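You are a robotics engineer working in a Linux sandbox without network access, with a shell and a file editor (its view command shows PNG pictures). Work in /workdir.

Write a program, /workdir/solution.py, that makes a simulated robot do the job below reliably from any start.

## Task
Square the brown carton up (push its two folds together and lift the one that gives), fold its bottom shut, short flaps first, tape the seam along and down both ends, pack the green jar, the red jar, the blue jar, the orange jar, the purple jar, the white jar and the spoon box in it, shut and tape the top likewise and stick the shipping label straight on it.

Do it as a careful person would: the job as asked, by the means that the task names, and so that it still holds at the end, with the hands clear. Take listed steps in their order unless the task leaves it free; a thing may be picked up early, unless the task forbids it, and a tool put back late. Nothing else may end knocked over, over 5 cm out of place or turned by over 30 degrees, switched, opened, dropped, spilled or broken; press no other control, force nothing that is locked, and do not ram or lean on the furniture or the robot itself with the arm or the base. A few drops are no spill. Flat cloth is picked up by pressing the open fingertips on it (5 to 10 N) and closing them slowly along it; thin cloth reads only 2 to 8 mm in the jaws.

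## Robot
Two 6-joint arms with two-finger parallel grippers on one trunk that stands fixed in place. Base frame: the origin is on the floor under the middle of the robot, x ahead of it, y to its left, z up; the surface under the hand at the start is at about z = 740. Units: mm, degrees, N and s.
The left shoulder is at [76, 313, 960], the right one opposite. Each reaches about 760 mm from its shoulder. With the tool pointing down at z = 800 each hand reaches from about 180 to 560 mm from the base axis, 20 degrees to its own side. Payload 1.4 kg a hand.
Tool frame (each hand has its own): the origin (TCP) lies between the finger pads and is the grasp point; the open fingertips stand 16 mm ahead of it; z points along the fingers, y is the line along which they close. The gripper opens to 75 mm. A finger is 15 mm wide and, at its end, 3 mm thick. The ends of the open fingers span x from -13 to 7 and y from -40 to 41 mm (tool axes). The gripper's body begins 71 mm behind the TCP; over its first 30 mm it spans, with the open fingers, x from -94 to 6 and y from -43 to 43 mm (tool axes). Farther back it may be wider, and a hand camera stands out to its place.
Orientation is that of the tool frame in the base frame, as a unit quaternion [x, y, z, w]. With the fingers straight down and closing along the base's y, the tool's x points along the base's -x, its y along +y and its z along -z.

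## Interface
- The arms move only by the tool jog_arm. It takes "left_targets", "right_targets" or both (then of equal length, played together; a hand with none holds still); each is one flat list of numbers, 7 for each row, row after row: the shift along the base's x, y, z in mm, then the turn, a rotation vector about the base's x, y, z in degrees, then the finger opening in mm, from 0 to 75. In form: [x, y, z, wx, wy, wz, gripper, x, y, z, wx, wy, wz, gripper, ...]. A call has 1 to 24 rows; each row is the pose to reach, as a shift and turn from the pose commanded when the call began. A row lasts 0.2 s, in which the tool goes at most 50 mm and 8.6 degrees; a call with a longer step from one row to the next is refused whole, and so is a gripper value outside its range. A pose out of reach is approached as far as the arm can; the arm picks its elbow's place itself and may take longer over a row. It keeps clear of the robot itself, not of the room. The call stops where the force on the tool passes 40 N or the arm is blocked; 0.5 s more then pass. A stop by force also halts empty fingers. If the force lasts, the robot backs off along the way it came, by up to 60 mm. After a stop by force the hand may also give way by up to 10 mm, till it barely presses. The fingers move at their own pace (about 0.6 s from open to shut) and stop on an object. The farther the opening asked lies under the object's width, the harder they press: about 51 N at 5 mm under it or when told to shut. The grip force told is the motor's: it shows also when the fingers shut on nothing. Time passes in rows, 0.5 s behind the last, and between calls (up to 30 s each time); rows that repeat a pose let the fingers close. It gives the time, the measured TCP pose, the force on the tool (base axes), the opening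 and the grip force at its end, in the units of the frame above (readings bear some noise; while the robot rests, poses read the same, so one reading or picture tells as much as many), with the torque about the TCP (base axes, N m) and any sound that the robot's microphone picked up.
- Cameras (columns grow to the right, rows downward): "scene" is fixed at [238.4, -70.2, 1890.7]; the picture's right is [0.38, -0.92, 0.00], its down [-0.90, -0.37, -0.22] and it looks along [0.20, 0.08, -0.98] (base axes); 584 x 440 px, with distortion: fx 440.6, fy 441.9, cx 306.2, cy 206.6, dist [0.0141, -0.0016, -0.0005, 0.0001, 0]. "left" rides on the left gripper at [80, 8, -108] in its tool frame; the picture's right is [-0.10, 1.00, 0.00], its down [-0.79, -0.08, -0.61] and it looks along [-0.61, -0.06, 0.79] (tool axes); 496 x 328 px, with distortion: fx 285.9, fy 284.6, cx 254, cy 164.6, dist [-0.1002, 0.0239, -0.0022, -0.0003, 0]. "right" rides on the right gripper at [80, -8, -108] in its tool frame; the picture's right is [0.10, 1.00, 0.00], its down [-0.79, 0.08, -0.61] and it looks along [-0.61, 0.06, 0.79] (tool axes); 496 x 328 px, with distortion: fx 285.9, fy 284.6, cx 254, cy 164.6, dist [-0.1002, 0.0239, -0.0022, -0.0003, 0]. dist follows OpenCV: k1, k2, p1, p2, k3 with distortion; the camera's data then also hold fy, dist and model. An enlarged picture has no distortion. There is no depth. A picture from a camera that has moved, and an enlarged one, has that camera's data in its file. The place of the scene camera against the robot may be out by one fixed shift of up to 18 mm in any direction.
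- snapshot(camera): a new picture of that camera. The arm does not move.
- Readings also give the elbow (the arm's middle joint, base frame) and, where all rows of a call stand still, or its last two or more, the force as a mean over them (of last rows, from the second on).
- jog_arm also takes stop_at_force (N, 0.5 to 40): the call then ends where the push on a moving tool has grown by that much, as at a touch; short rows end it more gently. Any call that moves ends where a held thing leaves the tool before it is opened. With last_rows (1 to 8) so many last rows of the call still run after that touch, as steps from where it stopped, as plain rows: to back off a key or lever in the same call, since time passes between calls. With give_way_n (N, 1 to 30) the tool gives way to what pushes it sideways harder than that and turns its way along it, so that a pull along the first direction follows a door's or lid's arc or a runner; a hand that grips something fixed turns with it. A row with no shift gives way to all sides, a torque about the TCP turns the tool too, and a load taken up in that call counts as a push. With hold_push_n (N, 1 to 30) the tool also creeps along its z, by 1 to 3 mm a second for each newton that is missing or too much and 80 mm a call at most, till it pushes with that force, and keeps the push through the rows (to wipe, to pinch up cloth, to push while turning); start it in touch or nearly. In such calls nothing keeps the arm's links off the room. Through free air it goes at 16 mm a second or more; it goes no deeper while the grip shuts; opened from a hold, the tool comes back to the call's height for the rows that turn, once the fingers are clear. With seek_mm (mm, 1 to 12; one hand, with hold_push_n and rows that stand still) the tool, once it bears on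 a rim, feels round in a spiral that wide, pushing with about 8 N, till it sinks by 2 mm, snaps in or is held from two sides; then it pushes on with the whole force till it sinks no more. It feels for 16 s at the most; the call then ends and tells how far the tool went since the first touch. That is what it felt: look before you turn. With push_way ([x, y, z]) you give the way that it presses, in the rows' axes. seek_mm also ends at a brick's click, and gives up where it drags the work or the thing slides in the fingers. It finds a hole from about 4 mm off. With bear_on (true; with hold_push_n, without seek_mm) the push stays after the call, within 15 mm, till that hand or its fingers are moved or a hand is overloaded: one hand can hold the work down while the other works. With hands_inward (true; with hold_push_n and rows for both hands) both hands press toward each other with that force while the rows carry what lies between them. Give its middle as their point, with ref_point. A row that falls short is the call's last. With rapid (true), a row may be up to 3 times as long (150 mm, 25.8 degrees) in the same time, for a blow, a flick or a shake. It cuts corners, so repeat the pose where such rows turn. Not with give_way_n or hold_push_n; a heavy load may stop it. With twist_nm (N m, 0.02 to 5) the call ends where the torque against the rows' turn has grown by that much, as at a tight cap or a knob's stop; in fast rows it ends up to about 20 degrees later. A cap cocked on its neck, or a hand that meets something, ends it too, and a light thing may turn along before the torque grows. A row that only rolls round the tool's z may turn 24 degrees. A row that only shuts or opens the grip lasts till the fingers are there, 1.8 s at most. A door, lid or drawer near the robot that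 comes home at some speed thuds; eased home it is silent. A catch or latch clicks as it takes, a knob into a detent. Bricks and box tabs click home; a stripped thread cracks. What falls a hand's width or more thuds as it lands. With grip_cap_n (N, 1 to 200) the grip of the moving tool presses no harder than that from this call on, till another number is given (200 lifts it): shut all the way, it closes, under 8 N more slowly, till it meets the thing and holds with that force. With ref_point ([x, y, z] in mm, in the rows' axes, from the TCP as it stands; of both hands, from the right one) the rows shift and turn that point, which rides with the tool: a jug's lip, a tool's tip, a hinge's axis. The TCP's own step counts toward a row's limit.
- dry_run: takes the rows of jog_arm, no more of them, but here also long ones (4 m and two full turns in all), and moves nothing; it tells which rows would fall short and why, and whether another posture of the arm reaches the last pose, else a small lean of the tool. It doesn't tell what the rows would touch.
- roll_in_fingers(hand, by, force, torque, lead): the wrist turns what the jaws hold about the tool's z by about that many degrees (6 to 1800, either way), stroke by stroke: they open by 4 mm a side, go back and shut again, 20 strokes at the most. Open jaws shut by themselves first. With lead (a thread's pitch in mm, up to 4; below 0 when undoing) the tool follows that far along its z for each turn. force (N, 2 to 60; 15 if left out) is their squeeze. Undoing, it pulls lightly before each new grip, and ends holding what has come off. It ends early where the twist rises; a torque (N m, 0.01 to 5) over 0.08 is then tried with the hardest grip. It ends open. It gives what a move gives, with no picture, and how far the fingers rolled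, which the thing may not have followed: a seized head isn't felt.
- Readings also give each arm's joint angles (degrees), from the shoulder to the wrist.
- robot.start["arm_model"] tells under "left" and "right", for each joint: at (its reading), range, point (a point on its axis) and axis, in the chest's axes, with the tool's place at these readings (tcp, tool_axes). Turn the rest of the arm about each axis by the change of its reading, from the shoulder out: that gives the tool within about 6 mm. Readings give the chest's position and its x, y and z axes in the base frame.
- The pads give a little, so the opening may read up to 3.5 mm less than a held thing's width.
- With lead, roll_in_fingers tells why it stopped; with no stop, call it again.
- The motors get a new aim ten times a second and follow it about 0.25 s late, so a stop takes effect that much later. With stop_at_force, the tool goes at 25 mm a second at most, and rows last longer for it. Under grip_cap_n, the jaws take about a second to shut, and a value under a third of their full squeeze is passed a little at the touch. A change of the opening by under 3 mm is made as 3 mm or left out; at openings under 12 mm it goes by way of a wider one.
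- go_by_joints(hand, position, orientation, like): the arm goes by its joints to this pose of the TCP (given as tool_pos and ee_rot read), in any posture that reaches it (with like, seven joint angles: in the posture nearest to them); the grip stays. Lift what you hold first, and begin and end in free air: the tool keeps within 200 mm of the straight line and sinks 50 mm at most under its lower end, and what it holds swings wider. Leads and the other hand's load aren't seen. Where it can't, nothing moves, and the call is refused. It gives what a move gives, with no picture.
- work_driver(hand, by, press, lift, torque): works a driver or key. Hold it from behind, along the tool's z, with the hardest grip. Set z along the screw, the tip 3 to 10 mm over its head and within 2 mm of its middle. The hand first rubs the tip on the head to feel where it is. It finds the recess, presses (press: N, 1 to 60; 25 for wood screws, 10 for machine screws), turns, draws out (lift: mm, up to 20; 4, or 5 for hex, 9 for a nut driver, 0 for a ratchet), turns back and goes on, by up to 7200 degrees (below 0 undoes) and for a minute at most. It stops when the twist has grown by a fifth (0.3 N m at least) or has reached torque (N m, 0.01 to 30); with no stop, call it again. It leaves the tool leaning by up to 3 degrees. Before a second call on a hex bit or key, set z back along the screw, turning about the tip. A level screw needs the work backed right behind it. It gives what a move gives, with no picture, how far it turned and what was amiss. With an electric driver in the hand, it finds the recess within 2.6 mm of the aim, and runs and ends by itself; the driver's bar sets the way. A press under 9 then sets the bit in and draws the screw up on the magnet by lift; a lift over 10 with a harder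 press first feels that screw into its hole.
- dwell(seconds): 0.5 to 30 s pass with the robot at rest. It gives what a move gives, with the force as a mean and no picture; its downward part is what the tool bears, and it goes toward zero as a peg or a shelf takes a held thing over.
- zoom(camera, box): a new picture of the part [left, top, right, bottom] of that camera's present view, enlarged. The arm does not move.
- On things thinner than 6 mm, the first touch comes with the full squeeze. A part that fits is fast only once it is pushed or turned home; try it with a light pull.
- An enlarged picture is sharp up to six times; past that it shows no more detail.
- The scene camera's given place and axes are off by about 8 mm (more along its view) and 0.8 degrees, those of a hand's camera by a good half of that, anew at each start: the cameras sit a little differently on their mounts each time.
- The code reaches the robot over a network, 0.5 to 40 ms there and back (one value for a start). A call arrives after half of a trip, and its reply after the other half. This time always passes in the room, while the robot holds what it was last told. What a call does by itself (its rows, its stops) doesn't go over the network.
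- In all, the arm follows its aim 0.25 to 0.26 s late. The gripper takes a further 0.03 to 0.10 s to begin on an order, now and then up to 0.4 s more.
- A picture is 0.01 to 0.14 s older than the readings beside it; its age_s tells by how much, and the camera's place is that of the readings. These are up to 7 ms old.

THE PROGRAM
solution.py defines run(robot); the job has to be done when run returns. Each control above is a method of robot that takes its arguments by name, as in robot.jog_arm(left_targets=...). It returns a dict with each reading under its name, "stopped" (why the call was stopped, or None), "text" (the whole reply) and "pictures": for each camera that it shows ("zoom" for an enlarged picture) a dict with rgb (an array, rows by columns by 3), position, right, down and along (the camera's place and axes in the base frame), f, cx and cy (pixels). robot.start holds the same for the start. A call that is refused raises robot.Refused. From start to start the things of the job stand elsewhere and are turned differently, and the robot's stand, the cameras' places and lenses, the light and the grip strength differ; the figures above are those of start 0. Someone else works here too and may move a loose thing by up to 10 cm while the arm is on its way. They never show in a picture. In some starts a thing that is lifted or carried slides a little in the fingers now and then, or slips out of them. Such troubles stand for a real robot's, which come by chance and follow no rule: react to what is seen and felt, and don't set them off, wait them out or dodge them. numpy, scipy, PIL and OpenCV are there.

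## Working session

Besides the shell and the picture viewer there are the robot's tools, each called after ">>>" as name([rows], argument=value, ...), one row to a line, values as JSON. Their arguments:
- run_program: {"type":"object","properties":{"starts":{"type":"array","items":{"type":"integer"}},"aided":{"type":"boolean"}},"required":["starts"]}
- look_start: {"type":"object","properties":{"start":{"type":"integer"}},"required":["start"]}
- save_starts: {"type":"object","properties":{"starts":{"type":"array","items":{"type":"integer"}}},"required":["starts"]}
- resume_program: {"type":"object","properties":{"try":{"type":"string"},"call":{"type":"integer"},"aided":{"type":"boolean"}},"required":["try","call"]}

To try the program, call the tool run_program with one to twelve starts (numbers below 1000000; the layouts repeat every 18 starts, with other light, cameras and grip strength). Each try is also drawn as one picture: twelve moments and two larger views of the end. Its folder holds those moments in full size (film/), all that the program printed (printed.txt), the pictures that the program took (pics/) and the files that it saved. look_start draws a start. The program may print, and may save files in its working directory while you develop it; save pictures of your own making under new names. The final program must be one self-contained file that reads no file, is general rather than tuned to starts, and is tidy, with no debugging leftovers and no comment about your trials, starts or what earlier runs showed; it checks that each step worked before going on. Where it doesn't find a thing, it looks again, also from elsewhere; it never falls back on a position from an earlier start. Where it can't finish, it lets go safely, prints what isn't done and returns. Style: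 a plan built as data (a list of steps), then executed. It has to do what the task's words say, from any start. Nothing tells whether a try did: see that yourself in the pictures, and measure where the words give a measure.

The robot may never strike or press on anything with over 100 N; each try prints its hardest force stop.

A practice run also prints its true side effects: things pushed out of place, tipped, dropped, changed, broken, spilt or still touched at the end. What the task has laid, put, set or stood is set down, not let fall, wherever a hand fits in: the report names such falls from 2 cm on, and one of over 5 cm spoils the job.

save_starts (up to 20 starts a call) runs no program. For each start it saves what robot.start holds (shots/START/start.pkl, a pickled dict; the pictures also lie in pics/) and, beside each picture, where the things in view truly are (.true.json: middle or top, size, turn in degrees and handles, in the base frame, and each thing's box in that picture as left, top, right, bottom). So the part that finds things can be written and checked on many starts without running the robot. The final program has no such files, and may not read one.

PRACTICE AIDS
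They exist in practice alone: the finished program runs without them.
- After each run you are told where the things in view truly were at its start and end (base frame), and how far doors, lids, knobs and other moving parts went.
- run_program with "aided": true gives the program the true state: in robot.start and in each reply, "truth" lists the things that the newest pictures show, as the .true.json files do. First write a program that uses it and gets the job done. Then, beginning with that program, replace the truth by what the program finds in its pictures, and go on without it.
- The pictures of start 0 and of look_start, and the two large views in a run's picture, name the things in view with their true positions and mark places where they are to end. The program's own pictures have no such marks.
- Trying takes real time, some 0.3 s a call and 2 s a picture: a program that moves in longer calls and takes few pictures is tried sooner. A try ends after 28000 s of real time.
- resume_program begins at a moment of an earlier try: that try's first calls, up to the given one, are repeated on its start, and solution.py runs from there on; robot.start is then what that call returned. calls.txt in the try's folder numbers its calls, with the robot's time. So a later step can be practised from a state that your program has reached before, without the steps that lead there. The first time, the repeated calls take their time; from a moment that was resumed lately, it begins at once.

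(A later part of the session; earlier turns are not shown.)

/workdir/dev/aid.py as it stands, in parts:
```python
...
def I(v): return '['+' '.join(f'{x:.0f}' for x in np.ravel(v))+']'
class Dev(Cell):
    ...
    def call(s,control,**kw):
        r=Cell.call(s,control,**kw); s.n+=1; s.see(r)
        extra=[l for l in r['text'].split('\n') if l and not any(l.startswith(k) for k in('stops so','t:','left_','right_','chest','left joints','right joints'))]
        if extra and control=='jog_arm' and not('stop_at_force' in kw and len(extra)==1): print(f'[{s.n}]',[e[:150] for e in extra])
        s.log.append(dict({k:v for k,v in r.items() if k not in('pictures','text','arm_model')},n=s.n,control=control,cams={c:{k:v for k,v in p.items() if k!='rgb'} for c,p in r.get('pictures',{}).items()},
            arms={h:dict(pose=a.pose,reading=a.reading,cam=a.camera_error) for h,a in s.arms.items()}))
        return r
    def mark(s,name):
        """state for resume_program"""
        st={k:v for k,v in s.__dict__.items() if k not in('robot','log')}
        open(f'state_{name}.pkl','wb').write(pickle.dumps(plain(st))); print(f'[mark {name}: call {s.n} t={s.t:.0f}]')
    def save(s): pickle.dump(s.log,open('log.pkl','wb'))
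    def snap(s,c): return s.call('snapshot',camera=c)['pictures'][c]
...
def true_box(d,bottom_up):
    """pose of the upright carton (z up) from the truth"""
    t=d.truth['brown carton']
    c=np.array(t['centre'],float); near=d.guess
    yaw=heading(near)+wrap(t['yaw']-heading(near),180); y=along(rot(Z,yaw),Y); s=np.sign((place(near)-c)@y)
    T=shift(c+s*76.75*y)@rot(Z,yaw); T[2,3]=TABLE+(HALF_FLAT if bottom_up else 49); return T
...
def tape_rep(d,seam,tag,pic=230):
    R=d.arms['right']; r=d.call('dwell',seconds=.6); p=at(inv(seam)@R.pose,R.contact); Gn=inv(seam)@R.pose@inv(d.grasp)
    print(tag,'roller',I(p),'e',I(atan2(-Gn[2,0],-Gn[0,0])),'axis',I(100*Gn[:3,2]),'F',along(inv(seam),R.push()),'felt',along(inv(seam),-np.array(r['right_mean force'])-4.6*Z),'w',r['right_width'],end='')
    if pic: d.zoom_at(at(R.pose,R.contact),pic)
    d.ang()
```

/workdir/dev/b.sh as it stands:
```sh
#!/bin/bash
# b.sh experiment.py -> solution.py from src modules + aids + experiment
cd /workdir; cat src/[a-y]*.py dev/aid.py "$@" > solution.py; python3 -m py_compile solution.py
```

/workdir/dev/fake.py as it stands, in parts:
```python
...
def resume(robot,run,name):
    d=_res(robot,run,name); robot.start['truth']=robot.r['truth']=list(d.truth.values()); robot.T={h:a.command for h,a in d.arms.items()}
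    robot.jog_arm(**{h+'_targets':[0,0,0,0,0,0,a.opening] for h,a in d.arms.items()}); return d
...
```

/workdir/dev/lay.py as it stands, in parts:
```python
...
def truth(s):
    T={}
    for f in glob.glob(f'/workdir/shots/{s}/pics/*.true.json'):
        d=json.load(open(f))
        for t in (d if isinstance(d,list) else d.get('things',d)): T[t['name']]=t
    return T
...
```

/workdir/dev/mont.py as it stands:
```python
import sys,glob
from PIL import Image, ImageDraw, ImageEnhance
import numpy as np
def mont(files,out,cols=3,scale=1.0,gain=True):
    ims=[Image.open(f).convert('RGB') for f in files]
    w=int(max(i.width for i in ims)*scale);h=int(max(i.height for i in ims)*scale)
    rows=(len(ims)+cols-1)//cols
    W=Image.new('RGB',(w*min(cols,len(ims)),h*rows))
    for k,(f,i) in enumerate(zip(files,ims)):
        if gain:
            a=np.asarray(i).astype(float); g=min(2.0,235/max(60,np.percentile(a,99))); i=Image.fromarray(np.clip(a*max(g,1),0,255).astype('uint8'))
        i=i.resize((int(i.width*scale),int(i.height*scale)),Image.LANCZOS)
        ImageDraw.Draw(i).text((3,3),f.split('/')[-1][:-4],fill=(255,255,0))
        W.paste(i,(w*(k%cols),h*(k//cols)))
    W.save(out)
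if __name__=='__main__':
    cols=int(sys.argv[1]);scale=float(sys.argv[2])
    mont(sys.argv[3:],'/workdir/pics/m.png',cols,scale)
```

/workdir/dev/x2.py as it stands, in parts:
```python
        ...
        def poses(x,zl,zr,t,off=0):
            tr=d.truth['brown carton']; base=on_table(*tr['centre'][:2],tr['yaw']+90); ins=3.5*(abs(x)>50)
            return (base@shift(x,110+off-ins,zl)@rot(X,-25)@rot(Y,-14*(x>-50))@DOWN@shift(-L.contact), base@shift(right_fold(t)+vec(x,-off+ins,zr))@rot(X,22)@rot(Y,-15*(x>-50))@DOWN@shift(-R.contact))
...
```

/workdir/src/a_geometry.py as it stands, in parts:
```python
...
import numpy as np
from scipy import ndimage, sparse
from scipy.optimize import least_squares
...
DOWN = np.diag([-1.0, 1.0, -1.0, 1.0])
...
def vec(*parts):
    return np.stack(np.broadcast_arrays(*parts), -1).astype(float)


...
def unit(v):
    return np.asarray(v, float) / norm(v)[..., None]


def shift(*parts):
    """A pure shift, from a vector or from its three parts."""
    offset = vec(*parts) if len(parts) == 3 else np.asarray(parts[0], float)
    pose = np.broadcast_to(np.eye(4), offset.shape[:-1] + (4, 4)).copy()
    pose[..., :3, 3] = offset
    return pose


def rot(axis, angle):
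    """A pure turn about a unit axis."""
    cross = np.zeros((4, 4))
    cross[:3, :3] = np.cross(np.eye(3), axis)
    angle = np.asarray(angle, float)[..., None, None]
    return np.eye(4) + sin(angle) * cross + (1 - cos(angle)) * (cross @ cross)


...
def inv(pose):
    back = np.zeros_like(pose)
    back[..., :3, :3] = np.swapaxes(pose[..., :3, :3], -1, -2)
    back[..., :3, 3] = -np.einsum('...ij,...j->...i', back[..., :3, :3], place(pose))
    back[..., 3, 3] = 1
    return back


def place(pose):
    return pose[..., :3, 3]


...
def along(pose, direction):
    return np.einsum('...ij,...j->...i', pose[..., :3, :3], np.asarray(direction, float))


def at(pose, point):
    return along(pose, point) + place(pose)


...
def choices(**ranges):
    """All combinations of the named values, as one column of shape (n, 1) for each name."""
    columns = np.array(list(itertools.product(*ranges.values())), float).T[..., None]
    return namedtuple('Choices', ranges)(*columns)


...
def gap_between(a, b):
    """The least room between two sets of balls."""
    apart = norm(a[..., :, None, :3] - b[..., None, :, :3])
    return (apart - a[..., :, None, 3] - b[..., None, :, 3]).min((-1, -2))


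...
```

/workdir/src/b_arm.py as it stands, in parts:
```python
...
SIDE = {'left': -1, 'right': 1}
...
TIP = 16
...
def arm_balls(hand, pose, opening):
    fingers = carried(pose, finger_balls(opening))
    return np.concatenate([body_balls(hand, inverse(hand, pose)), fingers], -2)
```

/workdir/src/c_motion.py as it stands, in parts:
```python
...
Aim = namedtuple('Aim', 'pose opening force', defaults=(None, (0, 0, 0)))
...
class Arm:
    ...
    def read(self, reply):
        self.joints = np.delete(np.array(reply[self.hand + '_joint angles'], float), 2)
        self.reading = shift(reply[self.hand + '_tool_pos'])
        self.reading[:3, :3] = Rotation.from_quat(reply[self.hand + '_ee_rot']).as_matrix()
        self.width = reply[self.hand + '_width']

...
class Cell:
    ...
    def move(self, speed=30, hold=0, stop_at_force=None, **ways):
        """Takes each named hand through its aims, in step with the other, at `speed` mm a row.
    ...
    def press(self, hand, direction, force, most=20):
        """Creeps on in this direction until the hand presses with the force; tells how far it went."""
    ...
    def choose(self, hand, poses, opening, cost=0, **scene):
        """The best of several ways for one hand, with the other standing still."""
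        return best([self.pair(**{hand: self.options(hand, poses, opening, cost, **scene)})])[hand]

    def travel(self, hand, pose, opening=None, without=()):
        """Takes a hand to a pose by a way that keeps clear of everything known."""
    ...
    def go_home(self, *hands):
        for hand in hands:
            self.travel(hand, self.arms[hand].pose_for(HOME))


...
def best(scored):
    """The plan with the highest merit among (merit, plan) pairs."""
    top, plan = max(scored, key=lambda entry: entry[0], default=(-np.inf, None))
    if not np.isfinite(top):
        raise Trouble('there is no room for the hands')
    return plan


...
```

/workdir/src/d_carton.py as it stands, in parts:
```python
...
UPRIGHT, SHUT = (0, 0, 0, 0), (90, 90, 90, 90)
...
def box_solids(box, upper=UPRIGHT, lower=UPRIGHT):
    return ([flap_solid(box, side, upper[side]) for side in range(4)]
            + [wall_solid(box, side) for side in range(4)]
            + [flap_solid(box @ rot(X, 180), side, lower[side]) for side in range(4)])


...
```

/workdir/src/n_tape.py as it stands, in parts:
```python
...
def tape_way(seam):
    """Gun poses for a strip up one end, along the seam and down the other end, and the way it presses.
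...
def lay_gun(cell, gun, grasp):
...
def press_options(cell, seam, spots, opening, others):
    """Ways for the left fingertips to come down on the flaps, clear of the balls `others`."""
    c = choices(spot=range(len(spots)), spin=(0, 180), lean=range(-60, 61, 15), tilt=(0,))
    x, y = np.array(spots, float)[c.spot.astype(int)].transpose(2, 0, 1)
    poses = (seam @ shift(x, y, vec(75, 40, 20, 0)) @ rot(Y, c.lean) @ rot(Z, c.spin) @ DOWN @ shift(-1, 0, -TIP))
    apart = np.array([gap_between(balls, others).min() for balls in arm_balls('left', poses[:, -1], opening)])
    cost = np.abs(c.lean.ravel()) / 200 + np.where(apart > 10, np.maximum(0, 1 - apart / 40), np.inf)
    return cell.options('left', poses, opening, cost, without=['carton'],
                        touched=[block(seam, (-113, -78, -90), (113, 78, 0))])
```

View /workdir/pics/m.png

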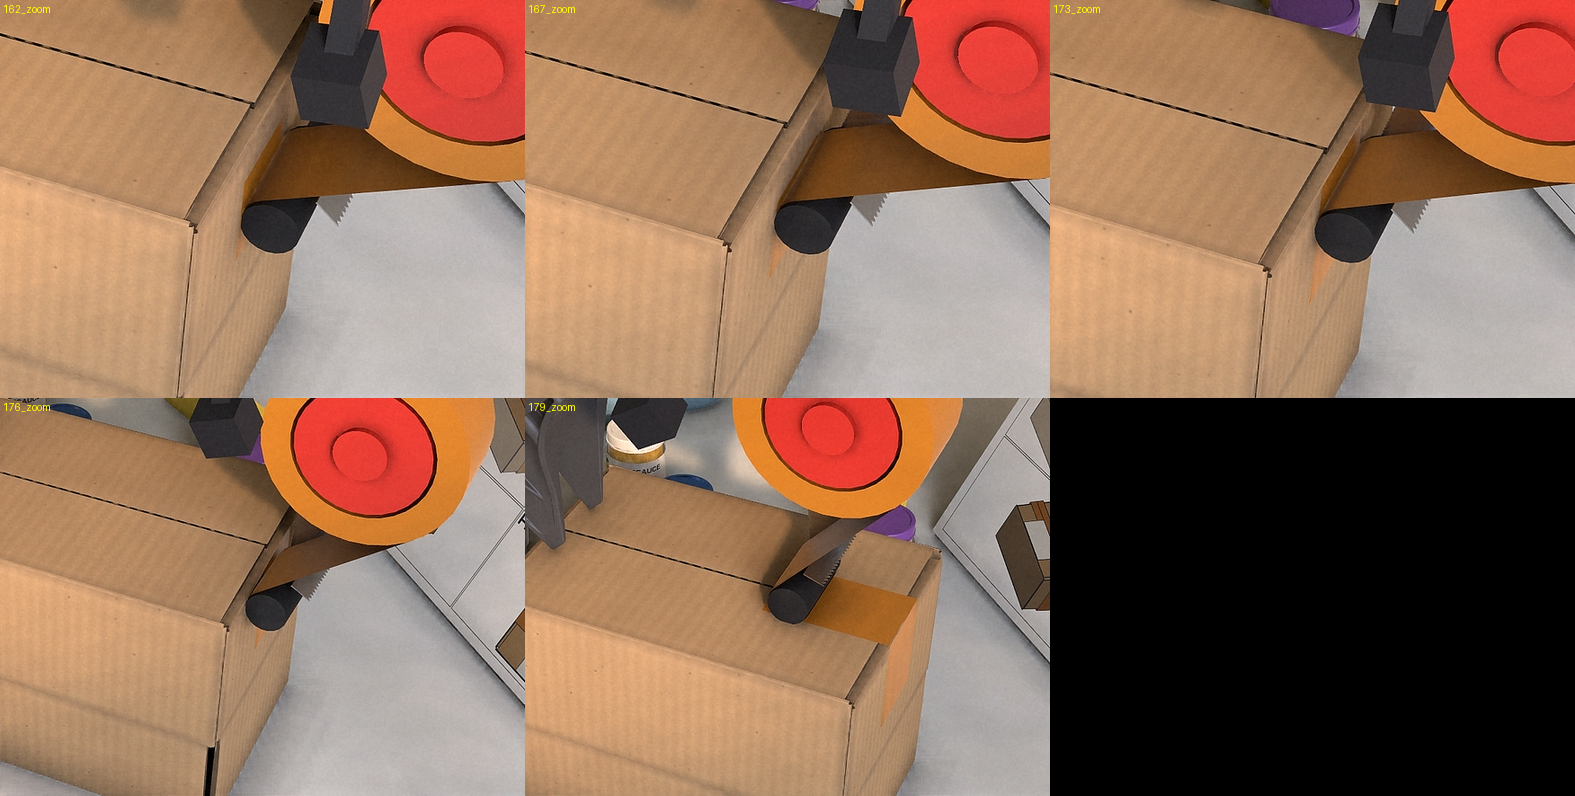

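```bash
cd /workdir; python3 - <<'E'
s=open('src/n_tape.py').read()
s=s.replace("c = choices(spot=range(len(spots)), spin=(0, 180), lean=range(-60, 61, 15), tilt=(0,))","c = choices(spot=range(len(spots)), spin=range(0, 360, 180 if opening else 45), lean=range(-60, 61, 15),\n                tilt=(0,) if opening else range(-60, 61, 20))")
s=s.replace("@ rot(Y, c.lean) @ rot(Z, c.spin) @ DOWN @ shift(-1, 0, -TIP))","@ rot(X, c.tilt) @ rot(Y, c.lean) @ rot(Z, c.spin)\n             @ DOWN @ shift(-1, 0, -TIP))")
s=s.replace("""    apart = np.array([gap_between(balls, others).min() for balls in arm_balls('left', poses[:, -1], opening)])
    cost = np.abs(c.lean.ravel()) / 200 + np.where(apart > 10, np.maximum(0, 1 - apart / 40), np.inf)
""","""    nearest = spatial.cKDTree(others[..., :3].reshape(-1, 3))
    balls = arm_balls('left', poses[:, ::3], opening)
    apart, which = nearest.query(balls[..., :3], 4)
    apart = (apart - others[..., 3].ravel()[which] - balls[..., 3:]).min((1, 2, 3))
    cost = np.hypot(c.lean, c.tilt).ravel() / 200 + np.where(apart > 10, np.maximum(0, 1 - apart / 40), np.inf)
""")
open('src/n_tape.py','w').write(s)
s=open('src/a_geometry.py').read()
s=s.replace("ndimage, sparse","ndimage, sparse, spatial")
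open('src/a_geometry.py','w').write(s)
E
cat > dev/x8.py <<'E'
def run(robot):
    d=resume(robot,'033','half'); L,R=d.arms['left'],d.arms['right']
    try:
        box=true_box(d,1); seam=box@shift(0,0,49); G,N=tape_way(seam); P=G@d.grasp; T=np.cross(N,along(seam,Y)); print(T[6],along(seam,X))
        F=6.5; D=1.5
        A=lambda k,F=F,D=D:Aim(P[k],None,F*N[k]+D*T[k])
        d.move(speed=10,hold=1,right=Aim(shift(45*T[6])@P[6],None,F*N[6]+D*T[6])); tape_rep(d,seam,'s5')
        d.move(speed=12,left=[Aim(None,None,-8*Z),Aim(shift(0,0,10)@L.aim),Aim(shift(0,0,50)@shift(40*T[6])@L.aim)]); tape_rep(d,seam,'let go')
        d.things['carton']=box_solids(box,SHUT)
        t0=time.time(); o=best((o.merit,o) for o in press_options(d,seam,[(x,y) for x in(-70,0,60) for y in(-50,50)],0,R.balls(P[8:]))); print(o.merit,o.way[-1][:3,2],I(at(inv(seam)@o.way[-1],TIP*Z)),time.time()-t0)
        d.go_home('left')
        d.move(speed=10,hold=1,right=[A(7),A(8)]); tape_rep(d,seam,8); d.mark('end')
        d.travel('left',o.way[0],0); d.move(speed=12,left=[Aim(o.way[2]),Aim(o.way[3],0,-8*Z)]); print(d.press('left',-Z,16)); d.mark('anchor')
        d.move(speed=8,hold=1,right=[A(9),A(10),A(11)]); tape_rep(d,seam,11)
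        d.move(speed=8,hold=1,right=[A(12)]); tape_rep(d,seam,12); d.mark('down')
        d.move(speed=8,hold=1,right=[A(13,4,0)]); tape_rep(d,seam,13)
        d.move(speed=8,hold=1,right=[A(14,0,0)]); tape_rep(d,seam,14); d.snap('left'); d.mark('cut')
    finally: d.save()
E
dev/b.sh dev/x8.py; time python3 dev/fake.py 6 | cut -c1-150 | head -6
```

```text
[-0.7  0.7 -0. ] [-0.7  0.7  0. ]
s5 roller [22 10 1] e [75] axis [-2 100 4] F [ 0.2  0.2 -4.3] felt [ 0.   0.  -4.6] w 0.0     lw=90 rw=89 bbf=90 lbf=93 rbf=92 fbf=90 [318 -123 861] y
let go roller [22 10 1] e [75] axis [-2 100 4] F [ 0.2  0.2 -4.3] felt [ 0.   0.  -4.6] w 0.0     lw=90 rw=89 bbf=90 lbf=93 rbf=92 fbf=90 [318 -123 86
1.6550243639084408 [ 0.1 -0.9 -0.4] [-1 -50 1] 2.4998788833618164
8 roller [138 -10 -2] e [52] axis [-2 100 -2] F [-1.3 -1.4 -5.8] felt [ 0.   0.  -4.6] w 0.0     lw=90 rw=89 bbf=90 lbf=93 rbf=92 fbf=90 [318 -123 861
[mark end: call 153 t=12]
real	0m5.654s
user	0m2.811s
sys	0m0.227s
```

>>> resume_program(try="033_start6", call=143, aided=true)

```text
start 6: the program ran to its end; ended at 315 s after 52 calls; force stops 0; side effects: carton back bottom is still touched; tape gun is still touched; picture: runs/034_start6/film.png
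truly, at the start (base frame, mm): brown carton middle [373.0, 5.0, 742.0], turned -90.0 degrees; green jar middle [244.0, 161.0, 768.0], turned 162.0 degrees; brown carton inside top [333.0, 5.0, 818.0], turned -90.0 degrees; red jar middle [242.0, 236.0, 768.0], turned 97.0 degrees; blue jar middle [449.0, 180.0, 768.0], turned 134.0 degrees; orange jar middle [317.0, 239.0, 768.0], turned -89.0 degrees; purple jar middle [575.0, 93.0, 768.0], turned -171.0 degrees; white jar middle [446.0, 279.0, 768.0], turned -28.0 degrees; spoon box middle [600.0, 204.0, 756.0], turned 100.0 degrees; shipping label middle [483.0, -465.0, 815.0], turned -90.0 degrees; brown carton front bottom flap middle [289.0, 5.0, 742.0], turned to 0.0 degrees (shut 90.0, open 0.0); brown carton left bottom flap middle [293.0, 40.0, 748.0], turned to 0.0 degrees (shut 90.0, open 0.0); brown carton back bottom flap middle [289.0, -145.0, 751.0], turned to 0.0 degrees (shut 90.0, open 0.0); brown carton left wall middle [373.0, 40.0, 748.0], turned to 2.0 degrees (shut 90.0, open 0.0); brown carton back wall middle [373.0, -145.0, 751.0], turned to 178.0 degrees (shut 90.0, open 0.0); brown carton right bottom flap middle [293.0, -180.0, 744.0], turned to -0.0 degrees (shut 90.0, open 0.0)
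truly, at the end (base frame, mm): brown carton middle [323.0, -128.0, 861.0], turned -44.0 degrees; green jar middle [244.0, 161.0, 768.0], turned 162.0 degrees; brown carton inside top [376.0, -73.0, 901.0], turned -44.0 degrees; red jar middle [242.0, 236.0, 768.0], turned 97.0 degrees; blue jar middle [449.0, 180.0, 768.0], turned 134.0 degrees; orange jar middle [317.0, 239.0, 768.0], turned -89.0 degrees; purple jar middle [575.0, 93.0, 768.0], turned -171.0 degrees; white jar middle [446.0, 279.0, 768.0], turned -28.0 degrees; spoon box middle [600.0, 204.0, 756.0], turned 100.0 degrees; shipping label middle [483.0, -465.0, 815.0], turned -90.0 degrees; brown carton back bottom flap middle [404.0, -45.0, 907.0], turned to 90.4 degrees (shut 90.0, open 0.0); brown carton back wall middle [430.0, -18.0, 861.0], turned to 90.4 degrees (shut 90.0, open 0.0); brown carton left bottom flap middle [323.0, -22.0, 902.0], turned to 91.2 degrees (shut 90.0, open 0.0); brown carton front bottom flap middle [349.0, -100.0, 907.0], turned to 90.3 degrees (shut 90.0, open 0.0); red tape gun middle [251.0, 61.0, 1017.0], turned -38.0 degrees; brown carton right bottom flap middle [430.0, -124.0, 902.0], turned to 91.2 degrees (shut 90.0, open 0.0)
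truly, parts that move: brown carton front bottom flap turns from 90 (shut) to 0 (open) degrees: 0 at the start, 0 to 90.5 on the way, 90.3 at the end; brown carton left bottom flap turns from 90 (shut) to 0 (open) degrees: 0 at the start, 0 to 92.9 on the way, 91.2 at the end; brown carton back bottom flap turns from 90 (shut) to 0 (open) degrees: 0 at the start, 0 to 90.5 on the way, 90.4 at the end; brown carton left wall turns from 90 (shut) to 0 (open) degrees: 2 at the start, 2 to 89.6 on the way, 89.6 at the end; brown carton back wall turns from 90 (shut) to 0 (open) degrees: 178 at the start, 90.4 to 178 on the way, 90.4 at the end; brown carton right bottom flap turns from 90 (shut) to 0 (open) degrees: -0 at the start, -0 to 92.4 on the way, 91.2 at the end
[-0.7  0.7 -0. ] [-0.7  0.7  0. ]
[144] ['heard: rip']
s5 roller [11 2 10] e [73] axis [-1 100 1] F [ 1.1  0.2 -5.7] felt [ 1.1 -0.4 -6.2] w 21.9     lw=90 rw=89? bbf=90 lbf=93 rbf=92? fbf=90 [318 -123 861] y-46 t90
let go roller [11 1 10] e [73] axis [-1 100 1] F [ 0.9 -0.4 -6.6] felt [ 1.  -0.4 -6.6] w 21.9     lw=90 rw=89? bbf=90 lbf=93 rbf=92? fbf=90 [319 -123 861] y-46 t90
1.6550243639084408 [ 0.1 -0.9 -0.4] [-1 -50 1] 1.6570069789886475
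[151] ['heard: rip, rip, rip']
8 roller [115 -4 10] e [48] axis [-1 100 -0] F [ 1.9  1.1 -4.8] felt [ 1.4 -0.8 -6.8] w 21.9     lw=90 rw=89? bbf=90 lbf=93 rbf=92? fbf=90 [317 -120 864] y-46 t90
[mark end: call 153 t=271]
12.189999999999996
[mark anchor: call 182 t=302]
[183] ['heard: rip']
11 roller [116 8 -7] e [38] axis [1 100 2] F [-4.6 -1.1  1.4] felt [-4.2 -1.  -0.2] w 21.9     lw=90? rw=89? bbf=90 lbf=91 rbf=91 fbf=90 [323 -127 861] y-44 t90
[186] ['heard: rip']
12 roller [117 5 -47] e [38] axis [1 100 1] F [-5.7 -0.9 -1. ] felt [-6.  -0.3 -2.3] w 21.9     lw=90? rw=89? bbf=90 lbf=91 rbf=91 fbf=90 [323 -128 861] y-44 t90
[mark down: call 188 t=308]
[189] ['heard: snap']
13 roller [122 0 -47] e [64] axis [1 100 -0] F [-3.3 -0.6 -1.9] felt [-3.6  0.5 -0.2] w 21.9     lw=90? rw=89? bbf=90 lbf=91 rbf=91 fbf=90 [323 -128 861] y-44 t90
14 roller [166 -4 -38] e [67] axis [0 100 -1] F [-0.9 -2.  -3.1] felt [ 0.7 -1.   0.2] w 21.9     lw=90? rw=89? bbf=90 lbf=91 rbf=91 fbf=90 [323 -128 861] y-44 t90
[mark cut: call 195 t=315]
```

```bash
cd /workdir; python3 dev/mont.py 4 0.68 $(ls runs/034_start6/pics/*.png | grep -v /000_ | tail -8)
```

```text
(no output)
```

View /workdir/pics/m.png

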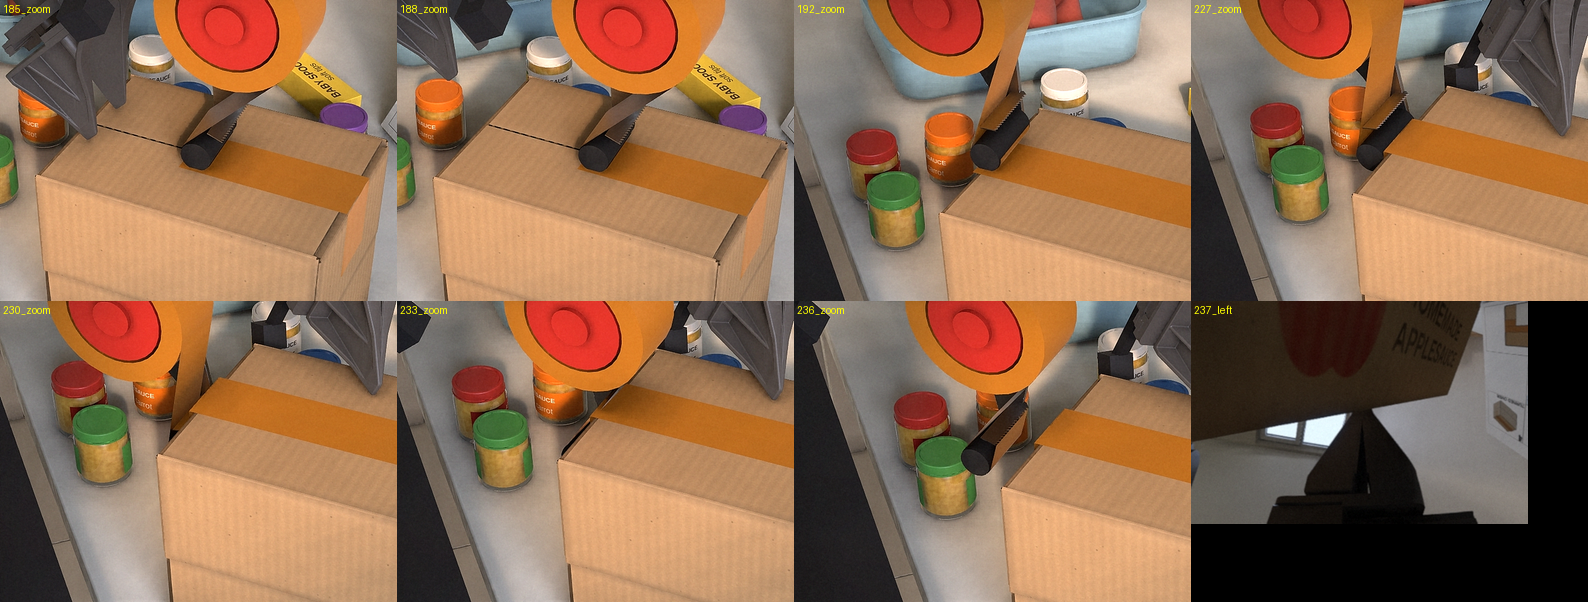

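```bash
cd /workdir; cat >> src/c_motion.py <<'E'
E
cat >> dev/aid.py <<'E'
def cam_mount(h):
    s=-SIDE[h]; T=shift(80,8*s,-108); r=unit(vec(-.1*s,1,0)); a=unit(vec(-.61,-.06*s,.79)); T[:3,:3]=np.c_[r,np.cross(a,r),a]; return T
def peek(d,h,p,dirn,dist):
    c=choices(roll=range(0,360,20),a=(-20,0,20),b=(-15,0,15)); z=unit(dirn); x=unit(np.cross(z,Z)); T=shift(p); T[:3,:3]=np.c_[x,np.cross(z,x),z]
    P=T@rot(Y,c.a)@rot(X,c.b)@shift(0,0,-dist)@rot(Z,c.roll)@rot(X,-14)@inv(cam_mount(h))
    d.travel(h,d.choose(h,P,75,np.hypot(c.a,c.b)/100).way[0],75); d.call('dwell',seconds=.5); return d.snap(h)
E
cat > dev/x8.py <<'E'
def run(robot):
    d=resume(robot,'034','cut'); L,R=d.arms['left'],d.arms['right']
    try:
        box=true_box(d,1); d.things['carton']=box_solids(box,SHUT); R.contact=TIP*Z
        d.move(speed=12,left=[Aim(None),Aim(shift(0,0,40)@L.aim)]); d.move(speed=15,right=Aim(shift(0,0,110)@R.aim))
        lay_gun(d,d.spot,d.grasp); d.snap('scene'); print(d.truth['red tape gun'],I(place(d.spot))); d.go_home('right')
        d.mark('taped')
        peek(d,'left',at(box,(113,0,10)),along(box,(-1,0,-.6)),230); d.go_home('left')
        peek(d,'right',at(box,(-113,0,10)),along(box,(1,0,-.9)),230)
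        peek(d,'right',vec(680,-100,860),vec(1,0,-.6),330); d.call('zoom',camera='right',box=[100,0,400,200])
    finally: d.save()
E
dev/b.sh dev/x8.py; time python3 dev/fake.py 6 | cut -c1-150 | head -6
```

```text
Traceback (most recent call last):
  File "/workdir/dev/fake.py", line 27, in <module>
    S.run(Fake(int(sys.argv[1]) if len(sys.argv)>1 else 6))
    ~~~~~^^^^^^^^^^^^^^^^^^^^^^^^^^^^^^^^^^^^^^^^^^^^^^^^^^
  File "/workdir/solution.py", line 1044, in run
    lay_gun(d,d.spot,d.grasp); d.snap('scene'); print(d.truth['red tape gun'],I(place(d.spot))); d.go_home('right')
    ~~~~~~~^^^^^^^^^^^^^^^^^^
  File "/workdir/solution.py", line 931, in lay_gun
    cell.travel('right', above)
    ~~~~~~~~~~~^^^^^^^^^^^^^^^^
  File "/workdir/solution.py", line 531, in travel
    raise Trouble(f'no free way for the {hand} arm')
solution.Trouble: no free way for the right arm

real	0m25.992s
user	0m22.119s
sys	0m1.877s
```

```bash
cd /workdir; sed -i "s/d.move(speed=15,right=Aim(shift(0,0,110)@R.aim))/d.go_home('left'); d.move(speed=15,right=Aim(shift(0,0,110)@R.aim))/" dev/x8.py; dev/b.sh dev/x8.py; time python3 dev/fake.py 6 | cut -c1-150 | head -6
```

```text
{'name': 'red tape gun', 'centre': [251.0, 61.0, 1017.0], 'size': [307.0, 125.0, 58.0], 'yaw': -38.0, 'tilt': 93, 'foot_top_z': [850.0, 1184.0], 'hand
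[mark taped: call 207 t=31]
real	0m7.264s
user	0m6.127s
sys	0m0.488s
```

>>> resume_program(try="034_start6", call=195, aided=true)

```text
start 6: the program ran to its end; ended at 369 s after 23 calls; force stops 0; side effects: none; picture: runs/035_start6/film.png
truly, at the start (base frame, mm): brown carton middle [373.0, 5.0, 742.0], turned -90.0 degrees; green jar middle [244.0, 161.0, 768.0], turned 162.0 degrees; brown carton inside top [333.0, 5.0, 818.0], turned -90.0 degrees; red jar middle [242.0, 236.0, 768.0], turned 97.0 degrees; blue jar middle [449.0, 180.0, 768.0], turned 134.0 degrees; orange jar middle [317.0, 239.0, 768.0], turned -89.0 degrees; purple jar middle [575.0, 93.0, 768.0], turned -171.0 degrees; white jar middle [446.0, 279.0, 768.0], turned -28.0 degrees; spoon box middle [600.0, 204.0, 756.0], turned 100.0 degrees; shipping label middle [483.0, -465.0, 815.0], turned -90.0 degrees; brown carton front bottom flap middle [289.0, 5.0, 742.0], turned to 0.0 degrees (shut 90.0, open 0.0); brown carton left bottom flap middle [293.0, 40.0, 748.0], turned to 0.0 degrees (shut 90.0, open 0.0); brown carton back bottom flap middle [289.0, -145.0, 751.0], turned to 0.0 degrees (shut 90.0, open 0.0); brown carton left wall middle [373.0, 40.0, 748.0], turned to 2.0 degrees (shut 90.0, open 0.0); brown carton back wall middle [373.0, -145.0, 751.0], turned to 178.0 degrees (shut 90.0, open 0.0); brown carton right bottom flap middle [293.0, -180.0, 744.0], turned to -0.0 degrees (shut 90.0, open 0.0)
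truly, at the end (base frame, mm): brown carton middle [323.0, -128.0, 861.0], turned -44.0 degrees; green jar middle [244.0, 161.0, 768.0], turned 162.0 degrees; brown carton inside top [376.0, -73.0, 901.0], turned -44.0 degrees; blue jar middle [449.0, 180.0, 768.0], turned 134.0 degrees; orange jar middle [317.0, 239.0, 768.0], turned -89.0 degrees; purple jar middle [575.0, 93.0, 768.0], turned -171.0 degrees; white jar middle [446.0, 279.0, 768.0], turned -28.0 degrees; spoon box middle [600.0, 204.0, 756.0], turned 100.0 degrees; shipping label middle [483.0, -465.0, 815.0], turned -90.0 degrees; brown carton right bottom flap middle [430.0, -124.0, 903.0], turned to 91.0 degrees (shut 90.0, open 0.0); brown carton right wall middle [457.0, -150.0, 861.0], turned to 89.6 degrees (shut 90.0, open 0.0); brown carton back bottom flap middle [404.0, -45.0, 907.0], turned to 90.4 degrees (shut 90.0, open 0.0); brown carton back wall middle [430.0, -18.0, 861.0], turned to 90.4 degrees (shut 90.0, open 0.0); brown carton front bottom flap middle [349.0, -100.0, 907.0], turned to 90.3 degrees (shut 90.0, open 0.0); brown carton right top flap middle [457.0, -151.0, 782.0], turned to -0.0 degrees (shut 90.0, open 0.0); brown carton left bottom flap middle [323.0, -22.0, 903.0], turned to 91.1 degrees (shut 90.0, open 0.0)
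truly, parts that move: brown carton front bottom flap turns from 90 (shut) to 0 (open) degrees: 0 at the start, 0 to 90.5 on the way, 90.3 at the end; brown carton left bottom flap turns from 90 (shut) to 0 (open) degrees: 0 at the start, 0 to 92.9 on the way, 91.1 at the end; brown carton back bottom flap turns from 90 (shut) to 0 (open) degrees: 0 at the start, 0 to 90.5 on the way, 90.4 at the end; brown carton left wall turns from 90 (shut) to 0 (open) degrees: 2 at the start, 2 to 89.6 on the way, 89.6 at the end; brown carton back wall turns from 90 (shut) to 0 (open) degrees: 178 at the start, 90.4 to 178 on the way, 90.4 at the end; brown carton right bottom flap turns from 90 (shut) to 0 (open) degrees: -0 at the start, -0 to 92.4 on the way, 91 at the end; brown carton left top flap turns from 90 (shut) to 0 (open) degrees: -0 at the start, -0 to -0 on the way, -0 at the end; brown carton back top flap turns from 90 (shut) to 0 (open) degrees: 0.8 at the start, 0.8 to 0.8 on the way, 0.8 at the end
{'name': 'red tape gun', 'centre': [375.0, -319.0, 769.0], 'size': [307.0, 125.0, 58.0], 'yaw': 42.0, 'tilt': 0, 'foot_top_z': [740.0, 798.0], 'handles': [[316.0, -394.0, 769.0]]} [315 -398 769]
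[mark taped: call 207 t=352]
```

```bash
cd /workdir; python3 dev/mont.py 3 1.0 $(ls runs/035_start6/pics/*.png | grep -v /000_ | tail -5)
```

```text
(no output)
```

View /workdir/pics/m.png

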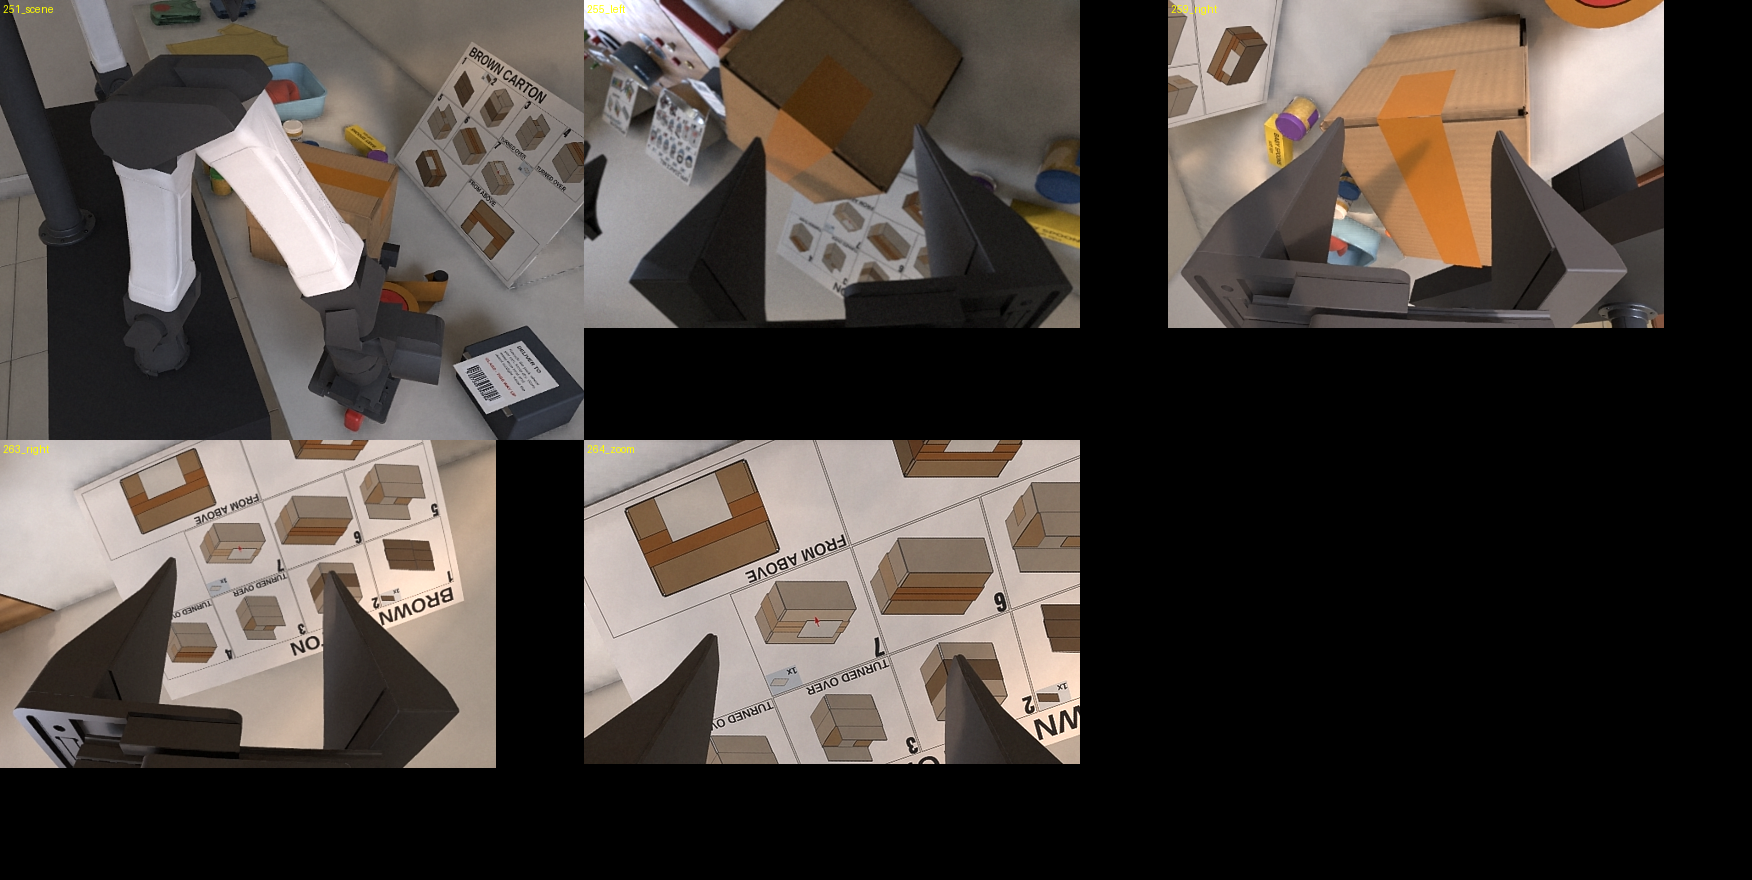

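```bash
cd /workdir; cat > dev/x8.py <<'E'
def run(robot):
    d=resume(robot,'035','taped'); L,R=d.arms['left'],d.arms['right']
    try:
        p=vec(440,-465,805)
        for dirn,dist in(((1,0,-.25),200),((.5,-1,-.25),200),((.3,1,-.25),200),((.1,0,-1),200)):
            try: peek(d,'right',p,vec(*dirn),dist)
            except Trouble as e: print(e)
        print(d.truth['shipping label'])
    finally: d.save()
E
dev/b.sh dev/x8.py; time python3 dev/fake.py 6 | cut -c1-150 | head -6
```

```text
{'name': 'shipping label', 'centre': [483.0, -465.0, 815.0], 'size': [76.0, 114.0, 0.0], 'yaw': -90.0, 'tilt': 0, 'foot_top_z': [814.0, 816.0]}
real	0m5.439s
user	0m2.875s
sys	0m0.408s
```

>>> resume_program(try="035_start6", call=207, aided=true)

```text
start 6: the program ran to its end; ended at 378 s after 14 calls; force stops 0; side effects: none; picture: runs/036_start6/film.png
truly, at the start (base frame, mm): brown carton middle [373.0, 5.0, 742.0], turned -90.0 degrees; green jar middle [244.0, 161.0, 768.0], turned 162.0 degrees; brown carton inside top [333.0, 5.0, 818.0], turned -90.0 degrees; red jar middle [242.0, 236.0, 768.0], turned 97.0 degrees; blue jar middle [449.0, 180.0, 768.0], turned 134.0 degrees; orange jar middle [317.0, 239.0, 768.0], turned -89.0 degrees; purple jar middle [575.0, 93.0, 768.0], turned -171.0 degrees; white jar middle [446.0, 279.0, 768.0], turned -28.0 degrees; spoon box middle [600.0, 204.0, 756.0], turned 100.0 degrees; shipping label middle [483.0, -465.0, 815.0], turned -90.0 degrees; brown carton front bottom flap middle [289.0, 5.0, 742.0], turned to 0.0 degrees (shut 90.0, open 0.0); brown carton left bottom flap middle [293.0, 40.0, 748.0], turned to 0.0 degrees (shut 90.0, open 0.0); brown carton back bottom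 flap middle [289.0, -145.0, 751.0], turned to 0.0 degrees (shut 90.0, open 0.0); brown carton left wall middle [373.0, 40.0, 748.0], turned to 2.0 degrees (shut 90.0, open 0.0); brown carton back wall middle [373.0, -145.0, 751.0], turned to 178.0 degrees (shut 90.0, open 0.0); brown carton right bottom flap middle [293.0, -180.0, 744.0], turned to -0.0 degrees (shut 90.0, open 0.0)
truly, at the end (base frame, mm): brown carton middle [323.0, -128.0, 861.0], turned -44.0 degrees; green jar middle [244.0, 161.0, 768.0], turned 162.0 degrees; red jar middle [242.0, 236.0, 768.0], turned 97.0 degrees; orange jar middle [317.0, 239.0, 768.0], turned -89.0 degrees; white jar middle [446.0, 279.0, 768.0], turned -28.0 degrees; shipping label middle [483.0, -465.0, 815.0], turned -90.0 degrees; label feeder middle [509.0, -465.0, 777.0], turned -90.0 degrees; bearing bush middle [408.0, -660.0, 749.0], turned -90.0 degrees; red tape gun middle [375.0, -319.0, 769.0], turned 42.0 degrees; red baby shorts middle [434.0, 470.0, 768.0], its own corners (two of the hem, then the upper outer ends) [[416.0, 415.0, 745.0], [380.0, 486.0, 745.0], [438.0, 509.0, 745.0], [470.0, 514.0, 746.0]], the middle of its top edge [425.0, 547.0, 773.0], 33% lying open; laundry basket middle [438.0, 475.0, 772.0], turned -90.0 degrees; mill bowl middle [593.0, -755.0, 790.0], turned -90.0 degrees; brown carton right top flap middle [457.0, -151.0, 782.0], turned to -0.0 degrees (shut 90.0, open 0.0); brown carton front top flap middle [323.0, -127.0, 778.0], turned to 0.8 degrees (shut 90.0, open 0.0); brown carton back wall middle [430.0, -18.0, 861.0], turned to 90.4 degrees (shut 90.0, open 0.0); brown carton back bottom flap middle [404.0, -45.0, 907.0], turned to 90.4 degrees (shut 90.0, open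 0.0)
truly, parts that move: brown carton front bottom flap turns from 90 (shut) to 0 (open) degrees: 0 at the start, 0 to 90.3 on the way, 90.3 at the end; brown carton left bottom flap turns from 90 (shut) to 0 (open) degrees: 0 at the start, 0 to 91.2 on the way, 91.1 at the end; brown carton back bottom flap turns from 90 (shut) to 0 (open) degrees: 0 at the start, 0 to 90.4 on the way, 90.4 at the end; brown carton left wall turns from 90 (shut) to 0 (open) degrees: 2 at the start, 2 to 89.6 on the way, 89.6 at the end; brown carton back wall turns from 90 (shut) to 0 (open) degrees: 178 at the start, 90.4 to 178 on the way, 90.4 at the end; brown carton right bottom flap turns from 90 (shut) to 0 (open) degrees: -0 at the start, -0 to 91.2 on the way, 91 at the end; brown carton left top flap turns from 90 (shut) to 0 (open) degrees: -0 at the start, -0 to -0 on the way, -0 at the end; brown carton right wall turns from 90 (shut) to 0 (open) degrees: 89.6 at the start, 89.6 to 89.6 on the way, 89.6 at the end
{'name': 'shipping label', 'centre': [483.0, -465.0, 815.0], 'size': [76.0, 114.0, 0.0], 'yaw': -90.0, 'tilt': 0, 'foot_top_z': [814.0, 816.0]}
```

```bash
cd /workdir; python3 dev/mont.py 2 1.5 $(ls runs/036_start6/pics/*.png | grep -v /000_ | tail -4)
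```

```text
(no output)
```

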